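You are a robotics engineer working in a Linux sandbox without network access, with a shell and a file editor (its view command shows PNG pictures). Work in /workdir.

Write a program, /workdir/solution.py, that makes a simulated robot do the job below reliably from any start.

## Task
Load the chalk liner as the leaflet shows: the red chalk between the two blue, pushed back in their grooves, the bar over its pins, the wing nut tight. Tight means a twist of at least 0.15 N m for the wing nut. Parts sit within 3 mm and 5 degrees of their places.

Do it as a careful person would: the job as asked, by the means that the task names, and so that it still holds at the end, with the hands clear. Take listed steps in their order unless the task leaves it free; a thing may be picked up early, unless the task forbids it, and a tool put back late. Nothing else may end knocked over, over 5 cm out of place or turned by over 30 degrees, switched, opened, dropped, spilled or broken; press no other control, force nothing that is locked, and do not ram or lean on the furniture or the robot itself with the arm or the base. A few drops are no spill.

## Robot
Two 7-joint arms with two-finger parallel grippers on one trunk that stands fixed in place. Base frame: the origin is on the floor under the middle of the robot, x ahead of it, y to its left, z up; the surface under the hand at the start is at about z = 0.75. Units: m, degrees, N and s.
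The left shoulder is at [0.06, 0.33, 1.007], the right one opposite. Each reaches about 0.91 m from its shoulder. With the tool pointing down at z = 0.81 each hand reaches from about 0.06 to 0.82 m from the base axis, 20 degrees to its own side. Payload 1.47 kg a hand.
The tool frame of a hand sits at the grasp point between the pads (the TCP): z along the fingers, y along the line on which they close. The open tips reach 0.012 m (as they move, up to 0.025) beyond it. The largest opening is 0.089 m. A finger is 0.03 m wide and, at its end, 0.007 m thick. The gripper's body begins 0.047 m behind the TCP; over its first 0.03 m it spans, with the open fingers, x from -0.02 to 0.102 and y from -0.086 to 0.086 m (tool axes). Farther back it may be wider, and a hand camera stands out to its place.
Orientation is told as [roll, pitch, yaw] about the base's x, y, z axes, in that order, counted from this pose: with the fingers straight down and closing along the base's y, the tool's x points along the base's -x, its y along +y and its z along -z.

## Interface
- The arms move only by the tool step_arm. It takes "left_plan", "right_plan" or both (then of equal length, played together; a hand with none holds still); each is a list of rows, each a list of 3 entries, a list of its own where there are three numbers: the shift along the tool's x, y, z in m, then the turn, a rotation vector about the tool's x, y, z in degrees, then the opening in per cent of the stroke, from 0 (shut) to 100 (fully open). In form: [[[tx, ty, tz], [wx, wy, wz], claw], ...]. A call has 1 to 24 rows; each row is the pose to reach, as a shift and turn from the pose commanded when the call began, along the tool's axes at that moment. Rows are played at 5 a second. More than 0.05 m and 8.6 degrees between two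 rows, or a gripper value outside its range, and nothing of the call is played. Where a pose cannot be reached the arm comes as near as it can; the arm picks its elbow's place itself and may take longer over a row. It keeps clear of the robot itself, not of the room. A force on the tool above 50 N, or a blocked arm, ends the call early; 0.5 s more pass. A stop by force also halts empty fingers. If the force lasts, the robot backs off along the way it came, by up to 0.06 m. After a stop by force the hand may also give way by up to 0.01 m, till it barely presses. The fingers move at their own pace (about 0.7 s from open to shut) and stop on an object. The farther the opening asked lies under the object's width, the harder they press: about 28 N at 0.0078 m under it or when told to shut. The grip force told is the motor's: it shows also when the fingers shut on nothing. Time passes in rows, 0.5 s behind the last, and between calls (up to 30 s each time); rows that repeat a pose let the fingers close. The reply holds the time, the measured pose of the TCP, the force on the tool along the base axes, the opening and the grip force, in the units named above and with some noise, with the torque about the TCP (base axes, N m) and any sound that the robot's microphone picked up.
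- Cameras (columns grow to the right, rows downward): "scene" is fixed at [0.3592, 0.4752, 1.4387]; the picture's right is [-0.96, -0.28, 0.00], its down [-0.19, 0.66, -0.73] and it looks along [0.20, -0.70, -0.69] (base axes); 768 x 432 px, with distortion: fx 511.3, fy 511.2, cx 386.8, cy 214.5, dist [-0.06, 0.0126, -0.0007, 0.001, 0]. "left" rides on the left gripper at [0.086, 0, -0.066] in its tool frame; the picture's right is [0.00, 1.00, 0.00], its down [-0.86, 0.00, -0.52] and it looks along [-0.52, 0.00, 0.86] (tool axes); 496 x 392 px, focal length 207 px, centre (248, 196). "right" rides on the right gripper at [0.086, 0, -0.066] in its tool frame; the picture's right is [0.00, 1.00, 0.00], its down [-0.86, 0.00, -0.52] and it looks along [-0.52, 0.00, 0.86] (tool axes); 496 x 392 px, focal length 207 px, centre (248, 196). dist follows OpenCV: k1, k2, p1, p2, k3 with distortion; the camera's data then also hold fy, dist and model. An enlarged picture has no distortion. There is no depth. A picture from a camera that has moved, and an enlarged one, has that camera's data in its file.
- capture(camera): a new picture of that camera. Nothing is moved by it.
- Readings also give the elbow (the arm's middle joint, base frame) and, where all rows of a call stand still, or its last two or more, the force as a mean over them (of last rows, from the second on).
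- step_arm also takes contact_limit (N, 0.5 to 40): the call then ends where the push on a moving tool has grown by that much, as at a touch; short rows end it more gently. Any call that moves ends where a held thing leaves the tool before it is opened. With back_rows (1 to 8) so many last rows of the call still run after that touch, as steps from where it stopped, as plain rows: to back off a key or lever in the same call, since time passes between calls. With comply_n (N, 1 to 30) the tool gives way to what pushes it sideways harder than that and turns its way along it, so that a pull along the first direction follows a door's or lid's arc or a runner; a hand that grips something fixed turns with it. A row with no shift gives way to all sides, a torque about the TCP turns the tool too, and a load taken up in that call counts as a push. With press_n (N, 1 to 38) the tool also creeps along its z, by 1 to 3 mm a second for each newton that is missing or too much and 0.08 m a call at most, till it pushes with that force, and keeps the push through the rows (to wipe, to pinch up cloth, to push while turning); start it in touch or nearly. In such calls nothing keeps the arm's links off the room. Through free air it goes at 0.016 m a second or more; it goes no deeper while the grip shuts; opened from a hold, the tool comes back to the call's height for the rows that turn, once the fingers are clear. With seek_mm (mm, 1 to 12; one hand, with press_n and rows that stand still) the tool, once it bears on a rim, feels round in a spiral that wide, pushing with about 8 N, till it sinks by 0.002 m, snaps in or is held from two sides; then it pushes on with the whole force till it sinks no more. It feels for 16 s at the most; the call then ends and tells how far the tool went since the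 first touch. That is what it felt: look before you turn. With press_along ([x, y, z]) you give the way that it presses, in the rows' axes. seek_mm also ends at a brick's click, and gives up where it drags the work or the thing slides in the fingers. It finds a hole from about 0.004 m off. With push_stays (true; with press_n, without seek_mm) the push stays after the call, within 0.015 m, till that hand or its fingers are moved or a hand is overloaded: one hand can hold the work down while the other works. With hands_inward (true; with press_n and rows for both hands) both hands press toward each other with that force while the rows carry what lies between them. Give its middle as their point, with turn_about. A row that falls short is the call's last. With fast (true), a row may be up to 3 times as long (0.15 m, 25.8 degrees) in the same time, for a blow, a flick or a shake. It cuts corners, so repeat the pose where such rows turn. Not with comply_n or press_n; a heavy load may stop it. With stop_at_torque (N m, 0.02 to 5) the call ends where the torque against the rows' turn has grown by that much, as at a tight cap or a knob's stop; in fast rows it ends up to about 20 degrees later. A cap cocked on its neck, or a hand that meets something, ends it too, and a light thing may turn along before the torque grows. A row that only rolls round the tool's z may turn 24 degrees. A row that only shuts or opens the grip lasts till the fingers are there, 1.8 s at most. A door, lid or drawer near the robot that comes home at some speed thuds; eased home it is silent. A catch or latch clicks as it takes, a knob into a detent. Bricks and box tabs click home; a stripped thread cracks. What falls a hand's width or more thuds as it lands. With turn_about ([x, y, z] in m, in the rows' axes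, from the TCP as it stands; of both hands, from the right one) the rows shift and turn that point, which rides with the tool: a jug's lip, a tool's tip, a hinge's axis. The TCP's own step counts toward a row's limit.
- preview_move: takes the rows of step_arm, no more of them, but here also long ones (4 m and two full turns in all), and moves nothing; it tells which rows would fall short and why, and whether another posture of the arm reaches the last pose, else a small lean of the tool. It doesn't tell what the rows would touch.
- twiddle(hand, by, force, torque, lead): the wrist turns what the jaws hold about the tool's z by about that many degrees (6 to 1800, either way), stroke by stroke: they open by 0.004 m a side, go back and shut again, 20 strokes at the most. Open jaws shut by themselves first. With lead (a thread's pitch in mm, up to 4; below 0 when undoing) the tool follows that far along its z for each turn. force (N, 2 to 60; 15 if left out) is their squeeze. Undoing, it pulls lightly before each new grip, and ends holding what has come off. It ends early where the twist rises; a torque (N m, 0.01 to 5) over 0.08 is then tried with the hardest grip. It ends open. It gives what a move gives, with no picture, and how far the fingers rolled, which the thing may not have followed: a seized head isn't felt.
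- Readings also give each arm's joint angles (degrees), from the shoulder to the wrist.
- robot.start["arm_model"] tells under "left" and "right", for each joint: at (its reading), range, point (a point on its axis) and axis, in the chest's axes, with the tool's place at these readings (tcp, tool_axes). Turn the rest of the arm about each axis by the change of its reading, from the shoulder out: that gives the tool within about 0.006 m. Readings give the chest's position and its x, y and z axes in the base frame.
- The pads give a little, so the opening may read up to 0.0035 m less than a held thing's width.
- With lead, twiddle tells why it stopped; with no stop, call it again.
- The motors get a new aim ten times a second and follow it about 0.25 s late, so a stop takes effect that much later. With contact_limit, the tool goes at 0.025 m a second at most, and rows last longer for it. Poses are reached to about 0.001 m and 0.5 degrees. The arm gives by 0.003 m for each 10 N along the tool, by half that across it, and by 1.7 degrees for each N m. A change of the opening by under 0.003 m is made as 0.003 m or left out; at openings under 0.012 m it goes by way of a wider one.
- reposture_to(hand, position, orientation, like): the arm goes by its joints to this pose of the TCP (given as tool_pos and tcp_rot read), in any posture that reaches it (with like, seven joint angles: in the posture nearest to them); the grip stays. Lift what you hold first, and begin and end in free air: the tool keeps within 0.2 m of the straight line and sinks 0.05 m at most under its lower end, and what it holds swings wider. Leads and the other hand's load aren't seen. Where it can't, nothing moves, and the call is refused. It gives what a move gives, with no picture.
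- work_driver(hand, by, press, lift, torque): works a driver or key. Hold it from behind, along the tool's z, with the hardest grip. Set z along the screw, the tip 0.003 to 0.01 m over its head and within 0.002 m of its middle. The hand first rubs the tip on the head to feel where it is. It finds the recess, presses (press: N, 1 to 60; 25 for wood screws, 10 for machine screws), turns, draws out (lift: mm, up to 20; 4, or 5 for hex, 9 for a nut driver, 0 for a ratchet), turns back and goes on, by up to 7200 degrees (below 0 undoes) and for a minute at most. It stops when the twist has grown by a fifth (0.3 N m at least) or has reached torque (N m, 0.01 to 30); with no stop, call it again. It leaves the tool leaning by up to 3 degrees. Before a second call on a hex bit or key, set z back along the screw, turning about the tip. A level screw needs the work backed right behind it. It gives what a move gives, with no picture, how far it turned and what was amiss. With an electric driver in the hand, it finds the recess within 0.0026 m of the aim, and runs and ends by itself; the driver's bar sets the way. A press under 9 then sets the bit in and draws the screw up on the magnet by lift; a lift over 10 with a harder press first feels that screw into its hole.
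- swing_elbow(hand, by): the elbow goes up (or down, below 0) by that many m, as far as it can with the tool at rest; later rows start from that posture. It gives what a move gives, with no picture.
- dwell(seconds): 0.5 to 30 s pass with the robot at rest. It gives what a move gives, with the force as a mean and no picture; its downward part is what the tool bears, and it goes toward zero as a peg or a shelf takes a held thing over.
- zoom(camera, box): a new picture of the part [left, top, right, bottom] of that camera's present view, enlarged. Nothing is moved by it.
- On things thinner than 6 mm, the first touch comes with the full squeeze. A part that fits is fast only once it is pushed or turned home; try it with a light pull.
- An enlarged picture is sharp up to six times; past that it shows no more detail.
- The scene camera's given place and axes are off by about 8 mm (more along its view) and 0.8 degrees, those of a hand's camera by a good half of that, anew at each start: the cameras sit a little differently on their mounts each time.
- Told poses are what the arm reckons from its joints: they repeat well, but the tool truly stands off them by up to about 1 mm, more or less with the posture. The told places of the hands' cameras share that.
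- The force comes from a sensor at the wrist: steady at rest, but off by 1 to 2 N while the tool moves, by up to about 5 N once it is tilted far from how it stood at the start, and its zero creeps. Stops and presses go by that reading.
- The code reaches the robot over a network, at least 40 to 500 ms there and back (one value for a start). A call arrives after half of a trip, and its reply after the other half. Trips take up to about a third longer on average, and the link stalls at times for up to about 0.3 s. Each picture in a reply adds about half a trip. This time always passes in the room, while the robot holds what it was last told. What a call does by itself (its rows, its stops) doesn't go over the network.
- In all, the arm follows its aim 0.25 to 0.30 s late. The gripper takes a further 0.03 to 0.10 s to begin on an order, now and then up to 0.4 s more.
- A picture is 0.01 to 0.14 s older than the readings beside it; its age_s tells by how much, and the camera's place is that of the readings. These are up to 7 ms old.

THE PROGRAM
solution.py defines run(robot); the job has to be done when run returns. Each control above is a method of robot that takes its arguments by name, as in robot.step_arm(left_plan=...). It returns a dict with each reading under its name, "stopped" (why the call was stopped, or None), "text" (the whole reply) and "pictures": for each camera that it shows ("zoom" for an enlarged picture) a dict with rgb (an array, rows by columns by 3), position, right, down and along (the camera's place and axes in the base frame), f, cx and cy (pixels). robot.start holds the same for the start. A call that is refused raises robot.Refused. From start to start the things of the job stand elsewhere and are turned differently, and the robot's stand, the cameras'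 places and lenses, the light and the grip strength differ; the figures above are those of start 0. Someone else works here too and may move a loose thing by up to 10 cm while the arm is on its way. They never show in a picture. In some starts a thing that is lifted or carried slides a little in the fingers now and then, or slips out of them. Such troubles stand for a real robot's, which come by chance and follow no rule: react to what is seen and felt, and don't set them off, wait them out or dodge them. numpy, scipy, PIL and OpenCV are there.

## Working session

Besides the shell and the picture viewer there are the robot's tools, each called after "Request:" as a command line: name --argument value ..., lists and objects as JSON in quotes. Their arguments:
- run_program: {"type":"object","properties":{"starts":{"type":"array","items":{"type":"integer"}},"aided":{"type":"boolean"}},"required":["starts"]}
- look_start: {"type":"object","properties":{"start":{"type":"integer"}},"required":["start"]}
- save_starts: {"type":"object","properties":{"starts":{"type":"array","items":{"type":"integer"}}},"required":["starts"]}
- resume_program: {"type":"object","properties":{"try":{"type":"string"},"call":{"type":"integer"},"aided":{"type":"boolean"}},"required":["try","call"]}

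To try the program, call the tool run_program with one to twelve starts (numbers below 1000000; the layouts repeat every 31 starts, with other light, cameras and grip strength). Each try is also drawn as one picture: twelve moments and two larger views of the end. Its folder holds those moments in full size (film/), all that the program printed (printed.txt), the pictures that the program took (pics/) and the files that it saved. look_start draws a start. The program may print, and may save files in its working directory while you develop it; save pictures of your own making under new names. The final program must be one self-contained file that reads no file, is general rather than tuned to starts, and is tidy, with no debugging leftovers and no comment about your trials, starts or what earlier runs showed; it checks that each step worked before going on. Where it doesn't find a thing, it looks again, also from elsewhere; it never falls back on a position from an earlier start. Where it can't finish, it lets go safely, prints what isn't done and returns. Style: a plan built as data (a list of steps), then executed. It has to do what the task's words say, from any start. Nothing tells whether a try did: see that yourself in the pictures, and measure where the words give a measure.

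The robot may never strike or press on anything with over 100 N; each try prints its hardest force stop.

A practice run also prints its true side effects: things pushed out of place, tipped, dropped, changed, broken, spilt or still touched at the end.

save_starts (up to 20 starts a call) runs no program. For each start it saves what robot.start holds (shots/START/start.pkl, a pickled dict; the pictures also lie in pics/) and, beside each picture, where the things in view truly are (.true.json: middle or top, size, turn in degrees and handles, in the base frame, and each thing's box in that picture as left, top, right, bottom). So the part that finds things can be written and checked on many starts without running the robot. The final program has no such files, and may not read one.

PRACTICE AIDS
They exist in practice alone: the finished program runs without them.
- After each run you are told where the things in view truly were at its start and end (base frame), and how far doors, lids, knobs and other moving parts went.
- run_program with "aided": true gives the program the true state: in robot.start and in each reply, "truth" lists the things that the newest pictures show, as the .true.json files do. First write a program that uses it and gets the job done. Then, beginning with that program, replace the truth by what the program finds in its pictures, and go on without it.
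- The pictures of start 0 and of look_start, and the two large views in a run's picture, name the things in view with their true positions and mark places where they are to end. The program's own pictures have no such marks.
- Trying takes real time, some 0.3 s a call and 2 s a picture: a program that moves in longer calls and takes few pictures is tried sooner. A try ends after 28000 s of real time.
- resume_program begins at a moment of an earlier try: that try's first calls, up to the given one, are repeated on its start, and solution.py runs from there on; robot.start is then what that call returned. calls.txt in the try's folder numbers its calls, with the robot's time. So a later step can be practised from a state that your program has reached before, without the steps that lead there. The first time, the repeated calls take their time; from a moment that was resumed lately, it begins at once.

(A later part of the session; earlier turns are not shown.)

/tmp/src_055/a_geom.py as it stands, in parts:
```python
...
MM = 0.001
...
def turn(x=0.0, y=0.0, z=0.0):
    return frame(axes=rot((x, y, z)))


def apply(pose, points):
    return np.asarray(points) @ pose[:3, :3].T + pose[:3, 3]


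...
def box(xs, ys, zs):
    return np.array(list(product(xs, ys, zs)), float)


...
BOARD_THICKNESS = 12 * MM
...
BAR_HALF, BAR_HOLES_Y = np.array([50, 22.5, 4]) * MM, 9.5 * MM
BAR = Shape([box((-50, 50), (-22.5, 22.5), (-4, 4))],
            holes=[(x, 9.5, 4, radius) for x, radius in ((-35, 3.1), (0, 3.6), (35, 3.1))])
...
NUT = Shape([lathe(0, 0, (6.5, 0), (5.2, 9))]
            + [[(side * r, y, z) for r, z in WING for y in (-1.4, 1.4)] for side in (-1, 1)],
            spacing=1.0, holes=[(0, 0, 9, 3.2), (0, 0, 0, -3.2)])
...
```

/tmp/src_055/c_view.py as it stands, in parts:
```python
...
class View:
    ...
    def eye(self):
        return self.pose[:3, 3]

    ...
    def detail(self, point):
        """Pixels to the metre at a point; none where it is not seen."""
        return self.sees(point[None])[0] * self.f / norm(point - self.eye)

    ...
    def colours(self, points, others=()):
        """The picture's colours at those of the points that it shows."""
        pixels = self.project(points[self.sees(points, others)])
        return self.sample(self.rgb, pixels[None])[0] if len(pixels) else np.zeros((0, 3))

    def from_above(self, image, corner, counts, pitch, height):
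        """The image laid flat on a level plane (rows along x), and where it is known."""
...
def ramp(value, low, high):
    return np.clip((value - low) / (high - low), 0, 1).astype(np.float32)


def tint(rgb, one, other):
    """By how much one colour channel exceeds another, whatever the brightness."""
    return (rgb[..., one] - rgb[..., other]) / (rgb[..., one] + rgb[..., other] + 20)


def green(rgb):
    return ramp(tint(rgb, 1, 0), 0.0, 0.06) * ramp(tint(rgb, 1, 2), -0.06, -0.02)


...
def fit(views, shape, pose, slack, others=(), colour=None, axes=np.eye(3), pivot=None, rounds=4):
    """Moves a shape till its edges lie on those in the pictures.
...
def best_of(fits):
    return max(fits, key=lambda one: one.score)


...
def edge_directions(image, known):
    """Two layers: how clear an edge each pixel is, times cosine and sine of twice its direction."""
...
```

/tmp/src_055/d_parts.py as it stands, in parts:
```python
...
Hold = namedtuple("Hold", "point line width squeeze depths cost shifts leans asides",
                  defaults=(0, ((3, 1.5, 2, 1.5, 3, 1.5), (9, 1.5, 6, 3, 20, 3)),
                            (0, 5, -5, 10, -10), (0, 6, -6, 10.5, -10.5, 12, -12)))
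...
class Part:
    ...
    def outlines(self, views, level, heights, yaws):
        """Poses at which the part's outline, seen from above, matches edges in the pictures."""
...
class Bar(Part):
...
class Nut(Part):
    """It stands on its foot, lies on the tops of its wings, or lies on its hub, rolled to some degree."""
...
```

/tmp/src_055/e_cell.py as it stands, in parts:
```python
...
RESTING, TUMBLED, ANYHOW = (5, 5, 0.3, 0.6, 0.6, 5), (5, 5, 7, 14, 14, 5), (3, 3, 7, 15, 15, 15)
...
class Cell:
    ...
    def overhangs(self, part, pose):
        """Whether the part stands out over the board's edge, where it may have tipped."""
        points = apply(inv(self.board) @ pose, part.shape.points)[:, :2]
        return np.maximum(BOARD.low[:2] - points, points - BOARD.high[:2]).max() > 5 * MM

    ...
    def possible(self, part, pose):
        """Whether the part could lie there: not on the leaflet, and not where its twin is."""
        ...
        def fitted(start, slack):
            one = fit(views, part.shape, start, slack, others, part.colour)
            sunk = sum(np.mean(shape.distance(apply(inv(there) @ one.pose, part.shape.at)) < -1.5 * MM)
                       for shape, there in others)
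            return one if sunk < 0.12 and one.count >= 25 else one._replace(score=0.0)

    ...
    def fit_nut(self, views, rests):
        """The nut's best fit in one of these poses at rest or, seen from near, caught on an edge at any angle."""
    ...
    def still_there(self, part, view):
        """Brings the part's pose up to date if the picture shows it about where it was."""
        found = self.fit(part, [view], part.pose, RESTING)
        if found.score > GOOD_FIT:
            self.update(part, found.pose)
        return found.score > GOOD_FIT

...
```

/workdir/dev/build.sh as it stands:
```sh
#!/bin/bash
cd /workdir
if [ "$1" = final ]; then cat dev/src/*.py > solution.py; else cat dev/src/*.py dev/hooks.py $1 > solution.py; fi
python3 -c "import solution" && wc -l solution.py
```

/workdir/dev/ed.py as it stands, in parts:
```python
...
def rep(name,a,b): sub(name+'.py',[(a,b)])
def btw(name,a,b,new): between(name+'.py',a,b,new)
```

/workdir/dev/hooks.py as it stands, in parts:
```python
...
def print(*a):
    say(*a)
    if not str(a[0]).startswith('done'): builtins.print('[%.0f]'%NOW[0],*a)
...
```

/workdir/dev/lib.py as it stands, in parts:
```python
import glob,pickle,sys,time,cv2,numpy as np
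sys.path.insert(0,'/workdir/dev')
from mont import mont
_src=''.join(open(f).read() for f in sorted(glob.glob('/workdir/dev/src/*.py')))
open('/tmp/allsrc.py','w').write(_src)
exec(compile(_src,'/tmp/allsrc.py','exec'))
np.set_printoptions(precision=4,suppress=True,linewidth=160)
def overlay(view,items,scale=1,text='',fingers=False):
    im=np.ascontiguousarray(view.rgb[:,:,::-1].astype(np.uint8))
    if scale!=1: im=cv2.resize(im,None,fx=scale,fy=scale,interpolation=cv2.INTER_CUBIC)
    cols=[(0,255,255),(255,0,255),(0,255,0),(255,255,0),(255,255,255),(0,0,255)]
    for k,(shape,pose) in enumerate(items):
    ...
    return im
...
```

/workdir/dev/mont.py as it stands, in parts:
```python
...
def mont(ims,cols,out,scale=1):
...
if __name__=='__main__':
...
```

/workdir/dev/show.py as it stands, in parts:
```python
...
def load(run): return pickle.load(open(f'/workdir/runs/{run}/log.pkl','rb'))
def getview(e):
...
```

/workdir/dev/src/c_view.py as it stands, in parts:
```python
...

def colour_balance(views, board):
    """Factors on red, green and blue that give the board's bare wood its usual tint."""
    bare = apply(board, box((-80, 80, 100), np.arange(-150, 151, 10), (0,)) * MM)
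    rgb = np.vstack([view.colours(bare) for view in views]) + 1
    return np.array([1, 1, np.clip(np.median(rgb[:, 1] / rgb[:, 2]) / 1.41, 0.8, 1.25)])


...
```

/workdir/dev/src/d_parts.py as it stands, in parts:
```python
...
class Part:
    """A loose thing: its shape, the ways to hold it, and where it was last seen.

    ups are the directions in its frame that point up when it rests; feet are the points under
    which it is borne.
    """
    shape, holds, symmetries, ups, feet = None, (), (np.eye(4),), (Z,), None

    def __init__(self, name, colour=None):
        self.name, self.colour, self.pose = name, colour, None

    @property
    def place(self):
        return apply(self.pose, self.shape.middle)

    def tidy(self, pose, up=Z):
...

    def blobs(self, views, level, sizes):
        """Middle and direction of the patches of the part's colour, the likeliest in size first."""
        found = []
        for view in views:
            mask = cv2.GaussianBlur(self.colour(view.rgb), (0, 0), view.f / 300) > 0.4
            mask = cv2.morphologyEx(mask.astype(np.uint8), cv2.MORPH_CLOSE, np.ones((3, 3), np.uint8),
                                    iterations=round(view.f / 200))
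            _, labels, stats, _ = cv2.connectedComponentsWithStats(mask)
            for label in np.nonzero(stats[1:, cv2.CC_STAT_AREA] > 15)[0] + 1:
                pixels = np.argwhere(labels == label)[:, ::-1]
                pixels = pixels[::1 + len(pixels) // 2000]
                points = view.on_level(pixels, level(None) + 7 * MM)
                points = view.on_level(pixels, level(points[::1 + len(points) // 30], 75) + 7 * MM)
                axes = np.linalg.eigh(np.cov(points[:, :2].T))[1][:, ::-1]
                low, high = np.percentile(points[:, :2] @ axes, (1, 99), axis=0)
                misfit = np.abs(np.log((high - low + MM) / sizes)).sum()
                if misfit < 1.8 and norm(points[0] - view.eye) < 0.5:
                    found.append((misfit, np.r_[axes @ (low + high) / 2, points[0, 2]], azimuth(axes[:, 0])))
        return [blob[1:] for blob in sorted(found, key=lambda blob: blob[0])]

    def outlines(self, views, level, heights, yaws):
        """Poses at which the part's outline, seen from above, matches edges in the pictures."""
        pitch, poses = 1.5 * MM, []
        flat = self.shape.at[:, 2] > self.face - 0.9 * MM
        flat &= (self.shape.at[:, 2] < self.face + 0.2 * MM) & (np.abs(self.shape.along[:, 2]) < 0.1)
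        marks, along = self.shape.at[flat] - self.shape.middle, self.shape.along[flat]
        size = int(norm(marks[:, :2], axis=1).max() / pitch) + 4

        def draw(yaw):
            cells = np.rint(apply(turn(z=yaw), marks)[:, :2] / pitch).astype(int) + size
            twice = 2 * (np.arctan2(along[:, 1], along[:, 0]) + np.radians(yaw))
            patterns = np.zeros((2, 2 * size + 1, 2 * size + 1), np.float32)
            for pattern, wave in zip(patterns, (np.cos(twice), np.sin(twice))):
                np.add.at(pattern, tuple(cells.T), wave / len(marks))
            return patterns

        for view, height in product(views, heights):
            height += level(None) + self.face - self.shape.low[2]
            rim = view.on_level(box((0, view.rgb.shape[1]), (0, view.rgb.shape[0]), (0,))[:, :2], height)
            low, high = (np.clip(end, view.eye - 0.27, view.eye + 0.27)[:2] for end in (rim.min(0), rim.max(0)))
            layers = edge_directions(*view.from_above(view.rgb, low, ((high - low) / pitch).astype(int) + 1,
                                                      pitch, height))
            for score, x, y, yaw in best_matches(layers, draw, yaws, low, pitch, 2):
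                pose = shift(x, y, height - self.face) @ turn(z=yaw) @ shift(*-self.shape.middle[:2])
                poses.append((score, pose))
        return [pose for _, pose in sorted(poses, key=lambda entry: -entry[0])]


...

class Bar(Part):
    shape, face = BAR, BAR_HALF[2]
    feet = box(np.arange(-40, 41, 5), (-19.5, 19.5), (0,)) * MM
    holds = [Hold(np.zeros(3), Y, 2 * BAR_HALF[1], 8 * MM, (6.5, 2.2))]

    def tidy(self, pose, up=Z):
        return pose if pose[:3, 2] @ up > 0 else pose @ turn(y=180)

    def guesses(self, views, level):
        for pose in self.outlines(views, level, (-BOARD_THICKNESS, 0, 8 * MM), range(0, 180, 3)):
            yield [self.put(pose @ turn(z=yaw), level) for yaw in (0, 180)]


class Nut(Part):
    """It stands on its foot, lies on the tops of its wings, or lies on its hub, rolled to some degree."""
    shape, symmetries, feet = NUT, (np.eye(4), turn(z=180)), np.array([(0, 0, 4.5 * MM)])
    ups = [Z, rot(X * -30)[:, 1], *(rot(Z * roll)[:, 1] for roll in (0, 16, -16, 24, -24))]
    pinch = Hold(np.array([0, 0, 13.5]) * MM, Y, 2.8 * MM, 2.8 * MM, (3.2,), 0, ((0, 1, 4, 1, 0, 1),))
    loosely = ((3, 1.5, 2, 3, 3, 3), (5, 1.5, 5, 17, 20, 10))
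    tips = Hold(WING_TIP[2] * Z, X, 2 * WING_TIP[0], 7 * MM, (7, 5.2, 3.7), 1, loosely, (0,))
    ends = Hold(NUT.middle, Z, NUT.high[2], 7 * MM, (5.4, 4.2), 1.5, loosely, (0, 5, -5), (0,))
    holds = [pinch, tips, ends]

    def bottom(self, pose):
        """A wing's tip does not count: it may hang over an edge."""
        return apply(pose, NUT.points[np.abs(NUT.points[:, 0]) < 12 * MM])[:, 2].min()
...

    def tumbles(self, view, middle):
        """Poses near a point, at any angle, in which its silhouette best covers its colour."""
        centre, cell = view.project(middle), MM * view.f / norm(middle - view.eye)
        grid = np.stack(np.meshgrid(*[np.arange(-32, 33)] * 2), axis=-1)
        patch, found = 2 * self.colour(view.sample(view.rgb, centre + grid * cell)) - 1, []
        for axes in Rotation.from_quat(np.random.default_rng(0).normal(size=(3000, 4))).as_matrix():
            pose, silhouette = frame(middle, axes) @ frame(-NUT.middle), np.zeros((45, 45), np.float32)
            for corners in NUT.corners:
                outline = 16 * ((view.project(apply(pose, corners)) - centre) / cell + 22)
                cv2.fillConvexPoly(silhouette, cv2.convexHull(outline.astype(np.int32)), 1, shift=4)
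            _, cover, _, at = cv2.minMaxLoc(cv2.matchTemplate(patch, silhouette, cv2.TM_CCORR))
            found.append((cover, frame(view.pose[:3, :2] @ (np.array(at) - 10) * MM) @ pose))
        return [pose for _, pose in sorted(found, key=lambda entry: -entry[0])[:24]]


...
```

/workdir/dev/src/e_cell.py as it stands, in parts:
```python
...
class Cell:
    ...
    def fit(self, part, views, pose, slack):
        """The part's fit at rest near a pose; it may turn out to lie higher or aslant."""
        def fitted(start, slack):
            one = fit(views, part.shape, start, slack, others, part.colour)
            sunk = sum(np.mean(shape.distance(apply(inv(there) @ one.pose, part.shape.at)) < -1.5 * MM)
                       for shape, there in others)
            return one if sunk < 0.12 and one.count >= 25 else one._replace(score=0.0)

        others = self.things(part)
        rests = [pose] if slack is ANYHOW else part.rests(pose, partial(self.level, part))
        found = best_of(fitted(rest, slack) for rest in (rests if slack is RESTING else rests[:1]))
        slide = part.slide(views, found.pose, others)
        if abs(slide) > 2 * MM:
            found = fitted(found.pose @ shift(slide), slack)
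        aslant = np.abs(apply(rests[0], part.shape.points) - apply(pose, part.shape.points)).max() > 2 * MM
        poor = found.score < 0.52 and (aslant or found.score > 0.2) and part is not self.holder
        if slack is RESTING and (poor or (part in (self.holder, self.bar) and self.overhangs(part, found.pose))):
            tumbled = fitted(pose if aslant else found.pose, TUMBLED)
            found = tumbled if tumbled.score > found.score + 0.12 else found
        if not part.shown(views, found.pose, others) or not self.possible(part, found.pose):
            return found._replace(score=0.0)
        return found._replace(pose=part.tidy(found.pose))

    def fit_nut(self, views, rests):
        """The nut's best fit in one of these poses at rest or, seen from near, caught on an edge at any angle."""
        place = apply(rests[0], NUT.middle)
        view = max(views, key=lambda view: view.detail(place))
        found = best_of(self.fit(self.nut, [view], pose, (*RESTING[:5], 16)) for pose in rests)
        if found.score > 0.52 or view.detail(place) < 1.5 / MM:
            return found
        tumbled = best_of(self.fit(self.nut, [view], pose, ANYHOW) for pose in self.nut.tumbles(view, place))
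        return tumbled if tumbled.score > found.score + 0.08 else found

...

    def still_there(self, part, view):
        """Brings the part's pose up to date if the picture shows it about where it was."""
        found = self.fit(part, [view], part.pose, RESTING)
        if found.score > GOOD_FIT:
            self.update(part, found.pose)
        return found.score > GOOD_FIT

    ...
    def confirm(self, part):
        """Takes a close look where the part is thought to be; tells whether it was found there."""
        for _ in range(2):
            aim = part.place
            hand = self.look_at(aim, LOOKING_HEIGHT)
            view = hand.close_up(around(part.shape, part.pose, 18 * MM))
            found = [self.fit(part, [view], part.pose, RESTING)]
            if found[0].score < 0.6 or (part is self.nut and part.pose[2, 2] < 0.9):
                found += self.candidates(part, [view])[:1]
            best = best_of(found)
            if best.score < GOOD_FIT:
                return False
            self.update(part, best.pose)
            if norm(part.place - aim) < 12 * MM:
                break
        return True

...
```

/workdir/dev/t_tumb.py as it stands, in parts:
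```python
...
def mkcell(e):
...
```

View /workdir/runs/055_start48/film.png

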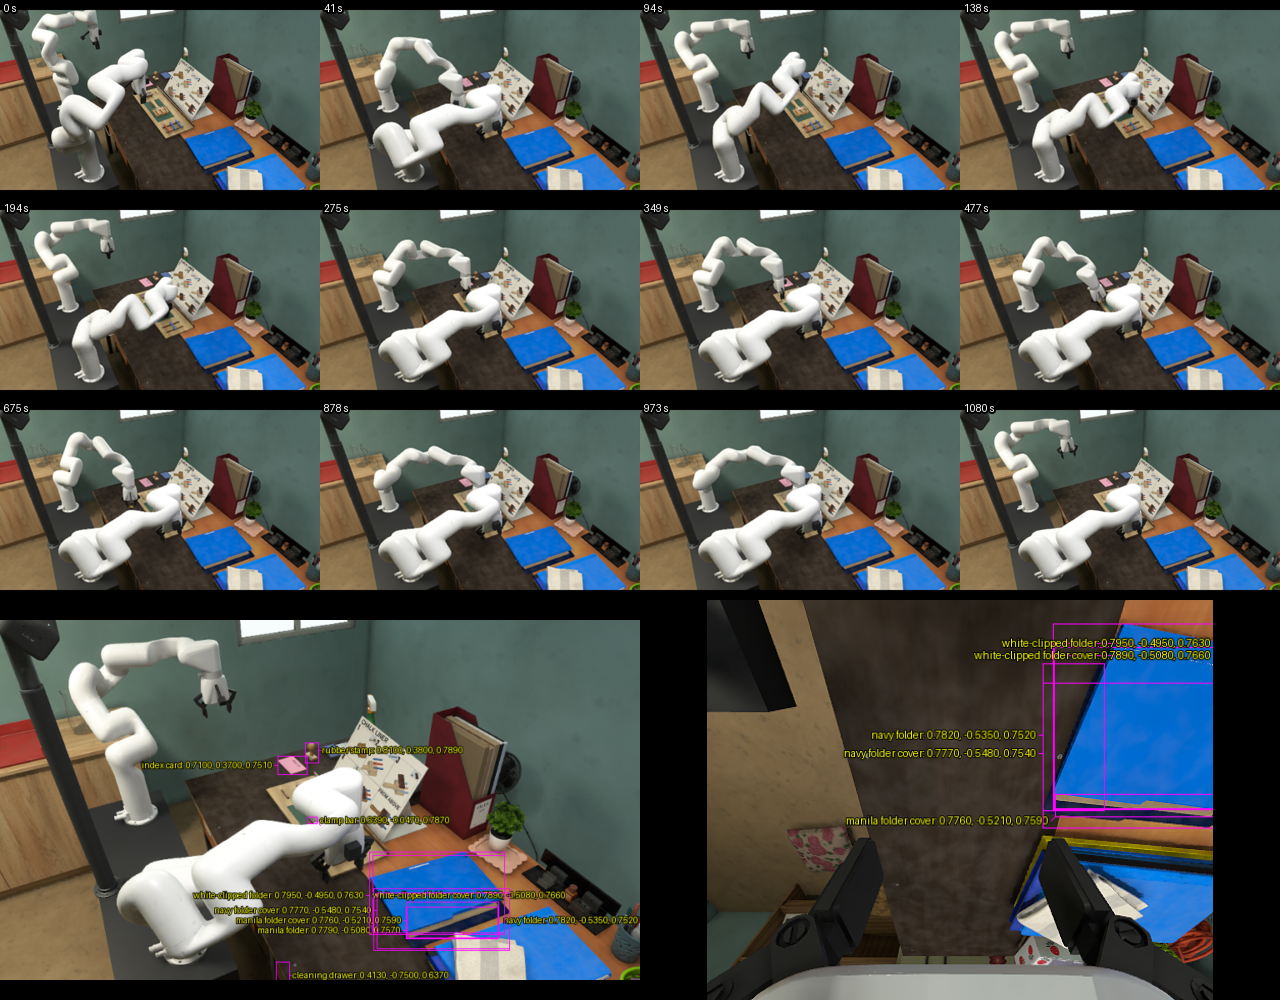

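```bash
cd /workdir; tail -32 runs/055_start48/trace.txt | cut -c1-170; cat dev/show.py; python3 dev/show.py 055_start44 4 0.9 2 102 103 104 105 106 107 108 111
```

```text
[1045.3]   on_holder wing nut [ 0.28 -0.16 -1.11] 36.9
[1045.3]   on_stud #178 True score 0.69 n 187 0.7 0.6 0.9 -0.0 -0.4 -144.3 h 0.04 holder 634.9 -22.4 763.2 0.3 0.0 3.2
[1053.3] STOP left stopped in row 3 (left hand): the torque grew by the amount asked; the commanded pose is now the measured one at [636.6 -36.6 824.4] F [-0.7  0.8  3. ]
[1053.3]   spin 180 {'press_n': 28, 'stop_at_torque': 0.3} wrist -72 -> -69 moved [-0.7  0.2 -0.4] z 824.4 F [-0.7  0.8  3. ] M [ 0.03  0.21 -0.04] w 2.9
[1053.3]     ease z 824.4 F [-0.7  0.8  3. ] M [ 0.03  0.21 -0.04]
[1055.9] done: the wing nut tight
[1055.9] == check_all ()
[1055.9]   on_holder blue chalk [-0.21 -0.34  0.69] 0.6
[1058.4]   see holder #179 score 0.69 n 333 moved [ 0.4 -1.1 -0. ] at 636.1 -24.3 763.2 0.4 0.1 8.1
[1058.4]   see blue chalk #179 True score 0.91 n 65 moved [ 0.4  0.3 -0.3] at 610.5 -90.8 778.2 0.0 0.0 -82.5
[1058.4]   on_holder blue chalk [ 0.19 -0.07  0.4 ] 0.8
[1058.4]   on_holder red chalk [-0.33  0.03  0.67] 0.7
[1060.7]   see holder #180 score 0.81 n 360 moved [-0.1  0.  -0.1] at 636.0 -24.3 763.2 0.5 0.0 8.1
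[1060.7]   see red chalk #180 True score 0.80 n 80 moved [-0.   0.2 -0.1] at 644.4 -85.6 778.2 0.0 0.0 -82.2
[1060.7]   on_holder red chalk [-0.31  0.27  0.56] 0.6
[1060.7]   on_holder blue chalk [-0.54 -0.22  0.62] 0.6
[1062.9]   see holder #181 score 0.78 n 419 moved [ 0.  -0.1 -0. ] at 636.0 -24.4 763.2 0.5 0.0 8.2
[1062.9]   see blue chalk #181 True score 0.82 n 80 moved [ 0.3  0.2 -0.1] at 679.3 -81.0 778.2 0.0 0.0 -82.5
[1062.9]   on_holder blue chalk [-0.24 -0.02  0.52] 0.8
[1062.9]   on_holder bar [ 0.41 -0.44 -0.  ] 0.5
[1064.7]   see holder #182 score 0.79 n 434 moved [ 0.  -0.1 -0. ] at 636.1 -24.5 763.1 0.3 0.1 8.2
[1064.7]   see bar #182 True score 0.74 n 224 moved [-0.8  0.1 -0. ] at 638.9 -47.1 787.0 -0.2 -0.2 7.7
[1064.7]   on_holder bar [-0.41 -0.19 -0.01] 0.7
[1064.7]   on_holder wing nut [ 0.38 -0.13 -1.26] 32.1
[1067.3]   see holder #183 score 0.79 n 408 moved [-0.6 -0.1  0.1] at 635.5 -24.6 763.2 0.3 0.0 8.2
[1067.3]   on_holder wing nut [ 0.38 -0.13 -1.26] 32.1
[1067.3]   on_stud #184 True score 0.61 n 211 0.3 -0.0 1.4 -0.0 -0.3 -153.6 h 0.92 holder 635.5 -24.6 763.2 0.3 0.0 8.2
[1067.3]   on_holder wing nut [-0.   -0.    0.92] 26.4
[1067.3] done: every part seen in its place
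[1067.3] == hands_clear ()
[1079.9]   reposture left [-8.9, -9.7, -13.5, 120.3, -2.3, 69.2, -111.5] -> [-111.9, 48.7, 112.4, 117.4, -44.1, 87.2, -77.1]
[1079.9] done: the hands clear
# show.py RUN cols scale n n n ... : logged pictures with the best fit of each shape drawn in
import sys; sys.path.insert(0,'/workdir/dev')
from lib import *
SH=dict(HOLDER=HOLDER,CHALK=CHALK,BAR=BAR,NUT=NUT,MAT=MAT,STUD=None)
def load(run): return pickle.load(open(f'/workdir/runs/{run}/log.pkl','rb'))
def getview(e):
    pic=dict(e['pic']); pic['rgb']=cv2.imdecode(pic['jpg'],1); return View(pic,e['mount'],e['w'])
if __name__=='__main__':
    L=load(sys.argv[1]); ims=[]
    for a in sys.argv[4:]:
        raw=a.endswith('r'); n=int(a.rstrip('r')); e=L[n]; best={}
        for f in e['fits']:
            key=f[0] if f[0]!='CHALK' else ('CHALK',tuple((f[1][:2,3]*50).round()))
            if key not in best or f[4]>best[key][4]: best[key]=f
        items=[] if raw else [(SH[f[0]],f[3]) for f in best.values()]
        ims.append(overlay(getview(e),items,float(sys.argv[3]),f"#{n} t{e['t']:.0f} {e['side']} "+' '.join('%s %.2f'%(f[0][:3],f[4]) for f in best.values())))
    mont(ims,int(sys.argv[2]),'/workdir/pics/a.png')
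```

View /workdir/pics/a.png

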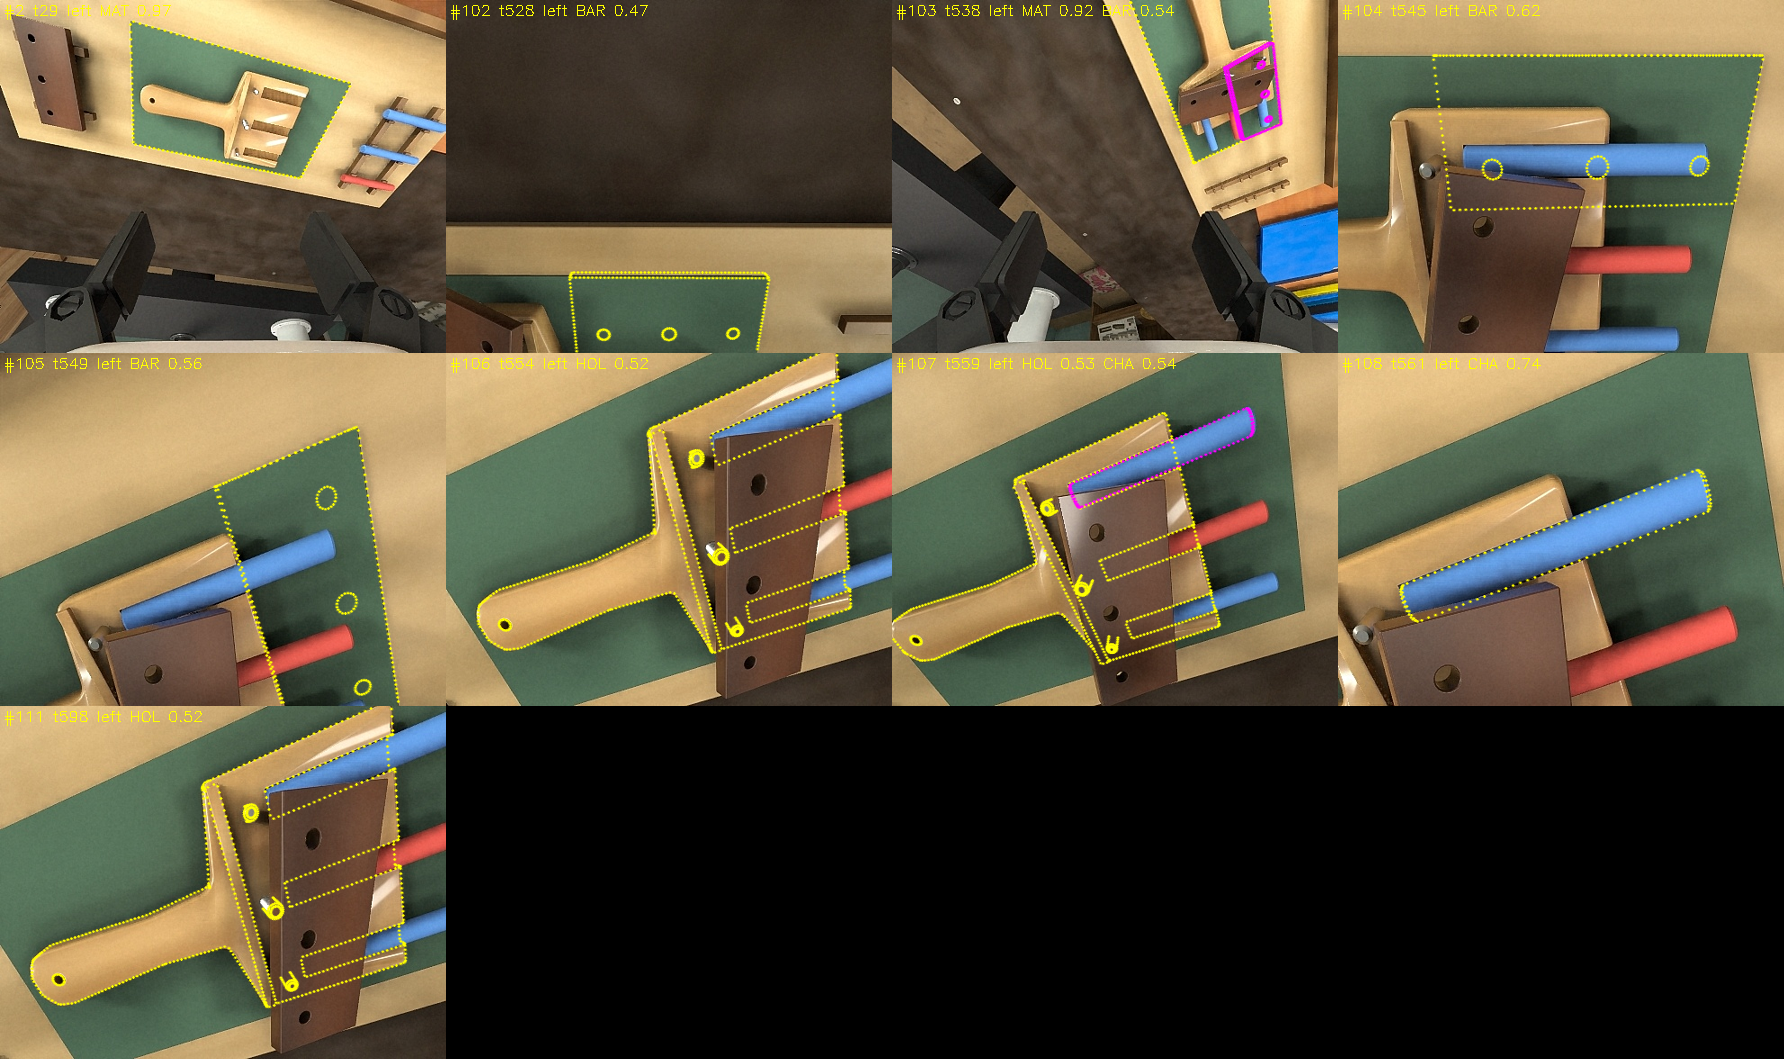

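```bash
cd /workdir; cat > /tmp/d.py <<'E'
import glob,re,collections
tot=collections.Counter(); sl=collections.Counter()
for f in sorted(glob.glob('runs/0[45][0-9]_start*/trace.txt')):
    cur=None; seq=[]
    for l in open(f):
        m=re.search(r'\] pick (.*?) (left|right) cost',l)
        if m: cur=m.group(1); st=0
        if '  held #' in l and cur and st==0: st=1; seq.append([cur.split()[-1][0],0,float(l.split('held #')[1].split()[3])])
        if 'setback' in l and ('left the tool' in l or 'left the fingers' in l):
            if st==0: seq.append([cur.split()[-1][0],0,0])
            seq[-1][1]=1
    print(f[5:16],' '.join((s[0].upper()+'!' if s[1] else s[0]) for s in seq))
    if any(s[1] for s in seq):
        for s in seq: tot[s[0]]+=1; sl[s[0]]+=s[1]
print(tot,sl)
E
python3 /tmp/d.py
cat > /tmp/d2.py <<'E'
import sys,glob; sys.path.insert(0,'/workdir/dev')
from t_tumb import *
pts=box(range(-45,46,5),(-17,-10,-3),(4,))*MM
rows=[]
for r in sorted(glob.glob('/workdir/runs/0[45][059]_start*/log.pkl')):
    run=r.split('/')[-2]
    if run<'049': continue
    L=load(run); out=[]
    for n,e in enumerate(L):
        fs=[f for f in e['fits'] if f[0]=='BAR' and len(e['fits'])<60]
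        if not fs or e['pic']['f']<300: continue
        f=max(fs,key=lambda f:f[4])
        if f[4]<0.45: continue
        v=getview(e); rgb=v.colours(apply(f[3],pts))
        if len(rgb)<5: continue
        out.append((n,f[4],np.mean(green(rgb)>0.5),np.median(tint(rgb,0,1)),np.median(tint(rgb,1,2)),np.median(rgb[:,0]),np.mean(tint(rgb,0,1)>0.04)))
    o=np.array(out); print(run,len(o),'score min %.2f'%o[:,1].min(),'green max %.2f'%o[:,2].max(),'rg %.2f..%.2f'%(o[:,3].min(),o[:,3].max()),'gb %.2f..%.2f'%(o[:,4].min(),o[:,4].max()),'R %d..%d'%(o[:,5].min(),o[:,5].max()),'warm min %.2f'%o[:,6].min(),[(int(a[0]),round(a[1],2)) for a in o if a[1]<0.62],flush=True)
E
python3 /tmp/d2.py
```

```text
049_start23 c c c b n n
049_start24 c c c b n n
049_start25 c c c b n n n
049_start26 c c c b n n
049_start29 c c c b n
049_start30 c c c b n
049_start50 c C! c c b n
050_start31 c c c b n
050_start32 c c c b n n n
050_start33 c c c B! b N! n n n N! n n n
050_start34 c c c b n
050_start35 c c c b n n n
050_start36 C! c C!
050_start37 c c c b n n n n
050_start38 c c c b n
050_start39 C! c c C! c b N! n
050_start40 c
051_start36 
052_start40 c c C! c b n n n n n
053_start36 c c C! c b n N!
054_start36 b c B! b n N! n
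055_start41 c C! c c b N! n
055_start42 c c c b N! n n
055_start43 c c c b n n
055_start44 C! c c c B! B! B! B! B!
055_start45 c c c b b n n
055_start46 c c c b n
055_start47 c C! c c b n N! N! n n n
055_start48 c c c b n N! n n n N! n n n
055_start49 c c c b n n n n n
055_start51 c c c b n n
055_start52 c c c b B! b n n
055_start53 c c c b n n n
Counter({'c': 45, 'n': 43, 'b': 21}) Counter({'n': 11, 'c': 10, 'b': 8})
049_start23 8 score min 0.73 green max 0.00 rg 0.13..0.15 gb 0.10..0.12 R 60..103 warm min 1.00 []
049_start24 12 score min 0.74 green max 0.00 rg 0.16..0.20 gb 0.13..0.17 R 71..105 warm min 1.00 []
049_start25 10 score min 0.75 green max 0.00 rg 0.11..0.16 gb 0.06..0.11 R 65..83 warm min 0.93 []
049_start26 12 score min 0.68 green max 0.00 rg 0.13..0.17 gb 0.11..0.14 R 62..102 warm min 1.00 []
049_start29 8 score min 0.72 green max 0.00 rg 0.14..0.16 gb 0.12..0.14 R 45..95 warm min 1.00 []
049_start30 8 score min 0.70 green max 0.00 rg 0.13..0.16 gb 0.09..0.11 R 66..91 warm min 1.00 []
049_start50 11 score min 0.62 green max 0.00 rg 0.16..0.19 gb 0.10..0.15 R 59..105 warm min 1.00 []
050_start31 10 score min 0.70 green max 0.00 rg 0.12..0.19 gb 0.06..0.13 R 55..91 warm min 1.00 []
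050_start32 8 score min 0.59 green max 0.00 rg 0.12..0.17 gb 0.10..0.12 R 72..119 warm min 1.00 [(44, np.float64(0.59))]
050_start33 23 score min 0.71 green max 0.00 rg 0.13..0.17 gb 0.12..0.16 R 57..98 warm min 1.00 []
050_start34 8 score min 0.64 green max 0.00 rg 0.14..0.16 gb 0.09..0.12 R 59..89 warm min 1.00 []
050_start35 8 score min 0.71 green max 0.00 rg 0.13..0.19 gb 0.08..0.14 R 95..131 warm min 1.00 []Traceback (most recent call last):
  File "/tmp/d2.py", line 17, in <module>
    o=np.array(out); print(run,len(o),'score min %.2f'%o[:,1].min(),'green max %.2f'%o[:,2].max(),'rg %.2f..%.2f'%(o[:,3].min(),o[:,3].max()),'gb %.2f..%.2f'%(o[:,4].min(),o[:,4].max()),'R %d..%d'%(o[:,5].min(),o[:,5].max()),'warm min %.2f'%o[:,6].min(),[(int(a[0]),round(a[1],2)) for a in o if a[1]<0.62],flush=True)
                                                       ~^^^^^
IndexError: too many indices for array: array is 1-dimensional, but 2 were indexed
```

```bash
cd /workdir; sed -i "s/    o=np.array(out); print/    if not out: continue\n    o=np.array(out); print/; s/0\[45\]\[059\]_start/05[0-9]_start/; s/if run<'049'/if run<'050_start36'/" /tmp/d2.py; python3 /tmp/d2.py; cat dev/lib.py | head -40; cat dev/ed.py
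```

```text
050_start37 8 score min 0.73 green max 0.00 rg 0.12..0.16 gb 0.07..0.12 R 59..92 warm min 1.00 []
050_start38 10 score min 0.72 green max 0.00 rg 0.12..0.14 gb 0.07..0.10 R 66..111 warm min 1.00 []
050_start39 12 score min 0.72 green max 0.00 rg 0.17..0.20 gb 0.12..0.14 R 65..109 warm min 1.00 []
052_start40 9 score min 0.61 green max 0.00 rg 0.17..0.18 gb 0.10..0.12 R 126..183 warm min 1.00 [(43, np.float64(0.61))]
053_start36 31 score min 0.66 green max 0.00 rg 0.13..0.17 gb 0.06..0.11 R 64..106 warm min 1.00 []
054_start36 24 score min 0.77 green max 0.00 rg 0.10..0.16 gb 0.07..0.15 R 57..114 warm min 0.93 []
055_start41 13 score min 0.66 green max 0.00 rg 0.14..0.17 gb 0.10..0.13 R 58..105 warm min 1.00 []
055_start42 14 score min 0.60 green max 0.00 rg 0.17..0.19 gb 0.15..0.17 R 82..130 warm min 1.00 [(42, np.float64(0.6))]
055_start43 8 score min 0.68 green max 0.00 rg 0.14..0.17 gb 0.08..0.11 R 60..91 warm min 1.00 []
055_start44 35 score min 0.47 green max 1.00 rg -0.13..0.19 gb 0.08..0.15 R 58..141 warm min 0.00 [(102, np.float64(0.47)), (104, np.float64(0.62)), (105, np.float64(0.56))]
055_start45 15 score min 0.75 green max 0.00 rg 0.12..0.15 gb 0.08..0.10 R 63..120 warm min 1.00 []
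055_start46 8 score min 0.76 green max 0.00 rg 0.14..0.18 gb 0.12..0.15 R 73..119 warm min 1.00 []
055_start47 17 score min 0.68 green max 0.00 rg 0.14..0.18 gb 0.11..0.15 R 85..128 warm min 1.00 []
055_start48 14 score min 0.74 green max 0.00 rg 0.12..0.19 gb 0.09..0.16 R 63..101 warm min 1.00 []
055_start49 8 score min 0.72 green max 0.00 rg 0.12..0.15 gb 0.09..0.11 R 82..133 warm min 0.98 []
055_start51 12 score min 0.71 green max 0.00 rg 0.11..0.21 gb 0.07..0.16 R 98..128 warm min 1.00 []
055_start52 19 score min 0.75 green max 0.00 rg 0.12..0.17 gb 0.06..0.13 R 57..130 warm min 1.00 []
055_start53 8 score min 0.76 green max 0.00 rg 0.11..0.15 gb 0.06..0.10 R 79..102 warm min 0.95 []
import glob,pickle,sys,time,cv2,numpy as np
sys.path.insert(0,'/workdir/dev')
from mont import mont
_src=''.join(open(f).read() for f in sorted(glob.glob('/workdir/dev/src/*.py')))
open('/tmp/allsrc.py','w').write(_src)
exec(compile(_src,'/tmp/allsrc.py','exec'))
np.set_printoptions(precision=4,suppress=True,linewidth=160)
def overlay(view,items,scale=1,text='',fingers=False):
    im=np.ascontiguousarray(view.rgb[:,:,::-1].astype(np.uint8))
    if scale!=1: im=cv2.resize(im,None,fx=scale,fy=scale,interpolation=cv2.INTER_CUBIC)
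    cols=[(0,255,255),(255,0,255),(0,255,0),(255,255,0),(255,255,255),(0,0,255)]
    for k,(shape,pose) in enumerate(items):
        idx,_=shape.edges_seen(apply(inv(pose),view.eye)); pts=apply(pose,shape.at[idx])
        if not fingers: pts=pts[view.sees(pts)]
        for u,v in (view.project(pts)+0.5)*scale-0.5:
            if abs(u)<5000 and abs(v)<5000: cv2.circle(im,(int(round(u*16)),int(round(v*16))),12,cols[k%6],-1,cv2.LINE_AA,4)
    cv2.putText(im,text,(3,15),0,0.5,(0,255,255),1)
    return im
def p6(pose): return np.r_[pose[:3,3]*1000,rotvec(pose)].round(2)

def sub(path,pairs):
    p='/workdir/dev/src/'+path if '/' not in path else path; s=open(p).read()
    for a,b in pairs:
        assert s.count(a)==1,(path,s.count(a),a)
        s=s.replace(a,b)
    open(p,'w').write(s)
def between(path,a,b,new):
    p='/workdir/dev/src/'+path if '/' not in path else path; s=open(p).read(); i=s.index(a); j=s.index(b,i) if b else len(s)
    open(p,'w').write(s[:i]+new+s[j:])
def rep(name,a,b): sub(name+'.py',[(a,b)])
def btw(name,a,b,new): between(name+'.py',a,b,new)
```

```bash
cd /workdir; cat > /tmp/e.py <<'E'
import sys; sys.path.insert(0,'/workdir/dev')
from ed import *
rep('c_view','''def colour_balance(''','''def brown(rgb):
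    """The bar's brown; the table and shaded wood have it too."""
    return ramp(np.abs(tint(rgb, 0, 1) - 0.165), 0.135, 0.085) * ramp(rgb[..., 0], 225, 195)


def colour_balance(''')
rep('d_parts','''    is borne.
    """
    shape, holds, symmetries, ups, feet = None, (), (np.eye(4),), (Z,), None
''','''    is borne; a fit that scores sure or better needs no further search.
    """
    shape, holds, symmetries, ups, feet, sure = None, (), (np.eye(4),), (Z,), None, 0.52
''') if False else None
rep('d_parts','''    which it is borne.
    """
    shape, holds, symmetries, ups, feet = None, (), (np.eye(4),), (Z,), None
''','''    which it is borne; with a fit that scores less than sure it may lie aslant.
    """
    shape, holds, symmetries, ups, feet, sure = None, (), (np.eye(4),), (Z,), None, 0.52
''')
rep('d_parts','''    def blobs(self, views, level, sizes):''','''    def tumbles(self, view, pose):
        """Poses near this one in which the part may have been caught at an angle as it fell."""
        return []

    def blobs(self, views, level, sizes):''')
btw('d_parts','    def outlines(self','        pitch, poses =','''    def outlines(self, views, level, heights, yaws, colour=None):
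        """Poses at which the part's outline, seen from above, matches edges (next to that colour)."""
''')
rep('d_parts','''            layers = edge_directions(*view.from_above(view.rgb, low, ((high - low) / pitch).astype(int) + 1,
                                                      pitch, height))
''','''            image, known = view.from_above(view.rgb, low, ((high - low) / pitch).astype(int) + 1, pitch, height)
            if colour:
                known &= cv2.dilate(cv2.erode(colour(image), np.ones((7, 7))), np.ones((17, 17))) > 0.5
            layers = edge_directions(image, known)
''')
btw('d_parts','class Bar(Part):','class Nut(Part):','''class Bar(Part):
    shape, face, sure = BAR, BAR_HALF[2], 0.66
    feet = box(np.arange(-40, 41, 5), (-19.5, 19.5), (0,)) * MM
    holds = [Hold(x * MM * X, Y, 2 * BAR_HALF[1], 8 * MM, (6.5, 2.2), cost)
             for x, cost in ((0, 0), (20, 1.5), (-20, 1.5), (35, 2), (-35, 2))]

    def tidy(self, pose, up=Z):
        return pose if pose[:3, 2] @ up > 0 else pose @ turn(y=180)

    def shown(self, views, pose, others):
        face = apply(pose, box(range(-42, 43, 6), (-15, -6, 2), (4,)) * MM)
        rgb = np.vstack([view.colours(face, others) for view in views])
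        return not len(rgb) or np.mean(brown(rgb) > 0.3) > 0.7

    def guesses(self, views, level):
        for pose in self.outlines(views, level, (-BOARD_THICKNESS, 0, 8 * MM, 18 * MM, 28 * MM), range(0, 180, 3), brown):
            if self.shown(views, pose, ()):
                yield [pose, pose @ turn(z=180)]

    def tumbles(self, view, pose):
        return [pose @ turn(x=roll, y=pitch) @ turn(z=yaw)
                for roll, pitch, yaw in product((0, 16, -16, 32, -32), (0, 16, -16), (0, 180))]


''')
btw('d_parts','    def tumbles(self, view, middle):','        centre, cell =','''    def tumbles(self, view, pose):
        """Those in which its silhouette best covers its colour; from afar all look alike."""
        middle = apply(pose, NUT.middle)
        if view.detail(middle) < 1.5 / MM:
            return []
''')
btw('e_cell','        poor = found.score < 0.52','        if not part.shown(','''        poor = found.score < part.sure and (aslant or found.score > 0.2) and part is not self.holder
        propped = aslant and part is self.bar
        if slack is RESTING and (poor or propped or (part in (self.holder, self.bar) and self.overhangs(part, pose))):
            tumbled = fitted(pose if aslant else found.pose, TUMBLED)
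            found = tumbled if tumbled.score > found.score + (0.06 if propped else 0.12) else found
'''.replace('self.overhangs(part, pose)','self.overhangs(part, found.pose)').replace('''        if slack is RESTING and (poor or propped or (part in (self.holder, self.bar) and self.overhangs(part, found.pose))):
''','''        tipped = part in (self.holder, self.bar) and self.overhangs(part, found.pose)
        if slack is RESTING and (poor or propped or tipped):
'''))
btw('e_cell','    def fit_nut(','    def still_there(','''    def fit_anyhow(self, part, views, poses):
        """The part's best fit at rest near one of these poses, or else caught on something at an angle."""
        view = max(views, key=lambda view: view.detail(apply(poses[0], part.shape.middle)))
        views, slack = ([view], (*RESTING[:5], 16)) if part is self.nut else (views, RESTING)
        found = best_of(self.fit(part, views, pose, slack) for pose in poses)
        if found.score > part.sure:
            return found
        tumbled = best_of([found] + [self.fit(part, [view], pose, ANYHOW) for pose in part.tumbles(view, poses[0])])
        return tumbled if tumbled.score > found.score + 0.08 else found

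    def candidates(self, part, views):
        """Fits of the part anywhere in the pictures, the best first."""
        groups = (group for group in part.guesses(views, partial(self.level, part)) if self.possible(part, group[0]))
        found = []
        for group in islice(groups, 5):
            found.append(self.fit_anyhow(part, views, group))
            if part in (self.nut, self.bar) and found[-1].score > part.sure:
                break
        return sorted(found, key=lambda one: -one.score)

''')
rep('e_cell','if found[0].score < 0.6 or','if found[0].score < part.sure + 0.08 or')
E
python3 /tmp/e.py; dev/build.sh; cat > dev/t_bar.py <<'E'
import sys; sys.path.insert(0,'/workdir/dev')
from t_tumb import *
L=load(sys.argv[1]); ims=[]
for n in map(int,sys.argv[2:]):
    e=L[n]; c=mkcell(e); v=getview(e); t=time.time(); f=c.candidates(c.bar,[v])
    print(n,e['side'],'f %.0f'%v.f,'%.1fs'%(time.time()-t),[('%.2f'%g.score,g.count,p6(g.pose).round()) for g in f[:2]],flush=True)
    ims.append(overlay(v,[(BAR,f[0].pose)] if f else [],0.7,'#%d %.2f'%(n,f[0].score if f else 0)))
mont(ims,5,'/workdir/pics/a.png')
E
python3 dev/t_bar.py 055_start44 0 1 102 103 104 105 106 107 108 111 115 116 119 120 121 122 123 124 125 142
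```

```text
2124 solution.py
0 left f 207 7.0s [('0.69', 132, array([ 685., -192.,  753.,   47.,   43.,   85.])), ('0.53', 92, array([ 698., -201.,  755.,   24.,  -20.,  -87.]))]
1 left f 207 3.5s [('0.85', 262, array([670., 213., 776.,  -1.,  -0.,  -0.]))]
102 left f 417 6.4s [('0.48', 231, array([575.,  46., 786., -17., -19.,  89.]))]
103 left f 207 8.6s [('0.76', 285, array([661.,  -6., 791.,  24.,  -4., -12.])), ('0.43', 284, array([660., -13., 787.,   0.,  -0., -13.]))]
104 left f 526 8.2s [('0.78', 186, array([660.,  -3., 796.,  24.,  -2., -13.])), ('0.54', 181, array([657.,  -3., 783.,  10.,  -4., -13.]))]
105 left f 468 1.0s []
106 left f 395 11.3s [('0.34', 224, array([646.,  -1., 783.,  -9., -16.,  -7.])), ('0.32', 260, array([658., -12., 787.,  -0.,   0., -13.]))]
107 left f 365 4.6s [('0.74', 282, array([660.,  -4., 795.,  24.,  -2., -13.]))]
108 left f 693 6.5s [('0.76', 98, array([659.,  -4., 789.,  17.,  -4., -11.])), ('0.45', 101, array([686.,   5., 787.,   0.,   0.,  90.]))]
111 left f 397 9.6s [('0.80', 262, array([660.,  -4., 796.,  25.,  -3., -13.])), ('0.32', 260, array([658., -12., 787.,  -0.,   0., -14.]))]
115 left f 207 5.7s [('0.76', 262, array([660.,  -4., 795.,  23.,  -3., -13.]))]
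116 left f 354 5.1s [('0.79', 262, array([660.,  -4., 795.,  25.,  -3., -13.]))]
119 left f 207 7.3s [('0.81', 288, array([659.,  -4., 794.,  23.,  -2., -13.])), ('0.44', 285, array([658.,  -9., 799.,   0.,  -0., 167.]))]
120 left f 343 11.0s [('0.80', 288, array([659.,  -4., 795.,  24.,  -2., -13.])), ('0.46', 284, array([657., -10., 787.,  -0.,   0., -13.]))]
121 left f 207 8.3s [('0.78', 288, array([660.,  -4., 794.,  24.,  -3., -13.])), ('0.49', 234, array([658.,  -6., 803.,  -0.,  -0., -14.]))]
122 left f 326 4.9s [('0.79', 288, array([660.,  -4., 795.,  25.,  -4., -13.]))]
123 right f 207 10.6s [('0.56', 114, array([606.,  17., 755.,  24.,  25.,  89.])), ('0.46', 183, array([622.,   2., 777., -14.,   6., -90.]))]
124 right f 340 15.9s [('0.52', 55, array([ 634., -229.,  755.,    1.,  -38., -176.])), ('0.48', 244, array([762.,  12., 810.,  -0.,  -2., -90.]))]
125 right f 207 3.0s [('0.75', 262, array([660.,  -2., 796.,  20.,  -0., -11.]))]
142 left f 207 13.8s [('0.67', 177, array([655.,  -6., 782.,  -6., -26., 166.])), ('0.54', 262, array([737., 285., 799.,  41., -16.,  -7.]))]
```

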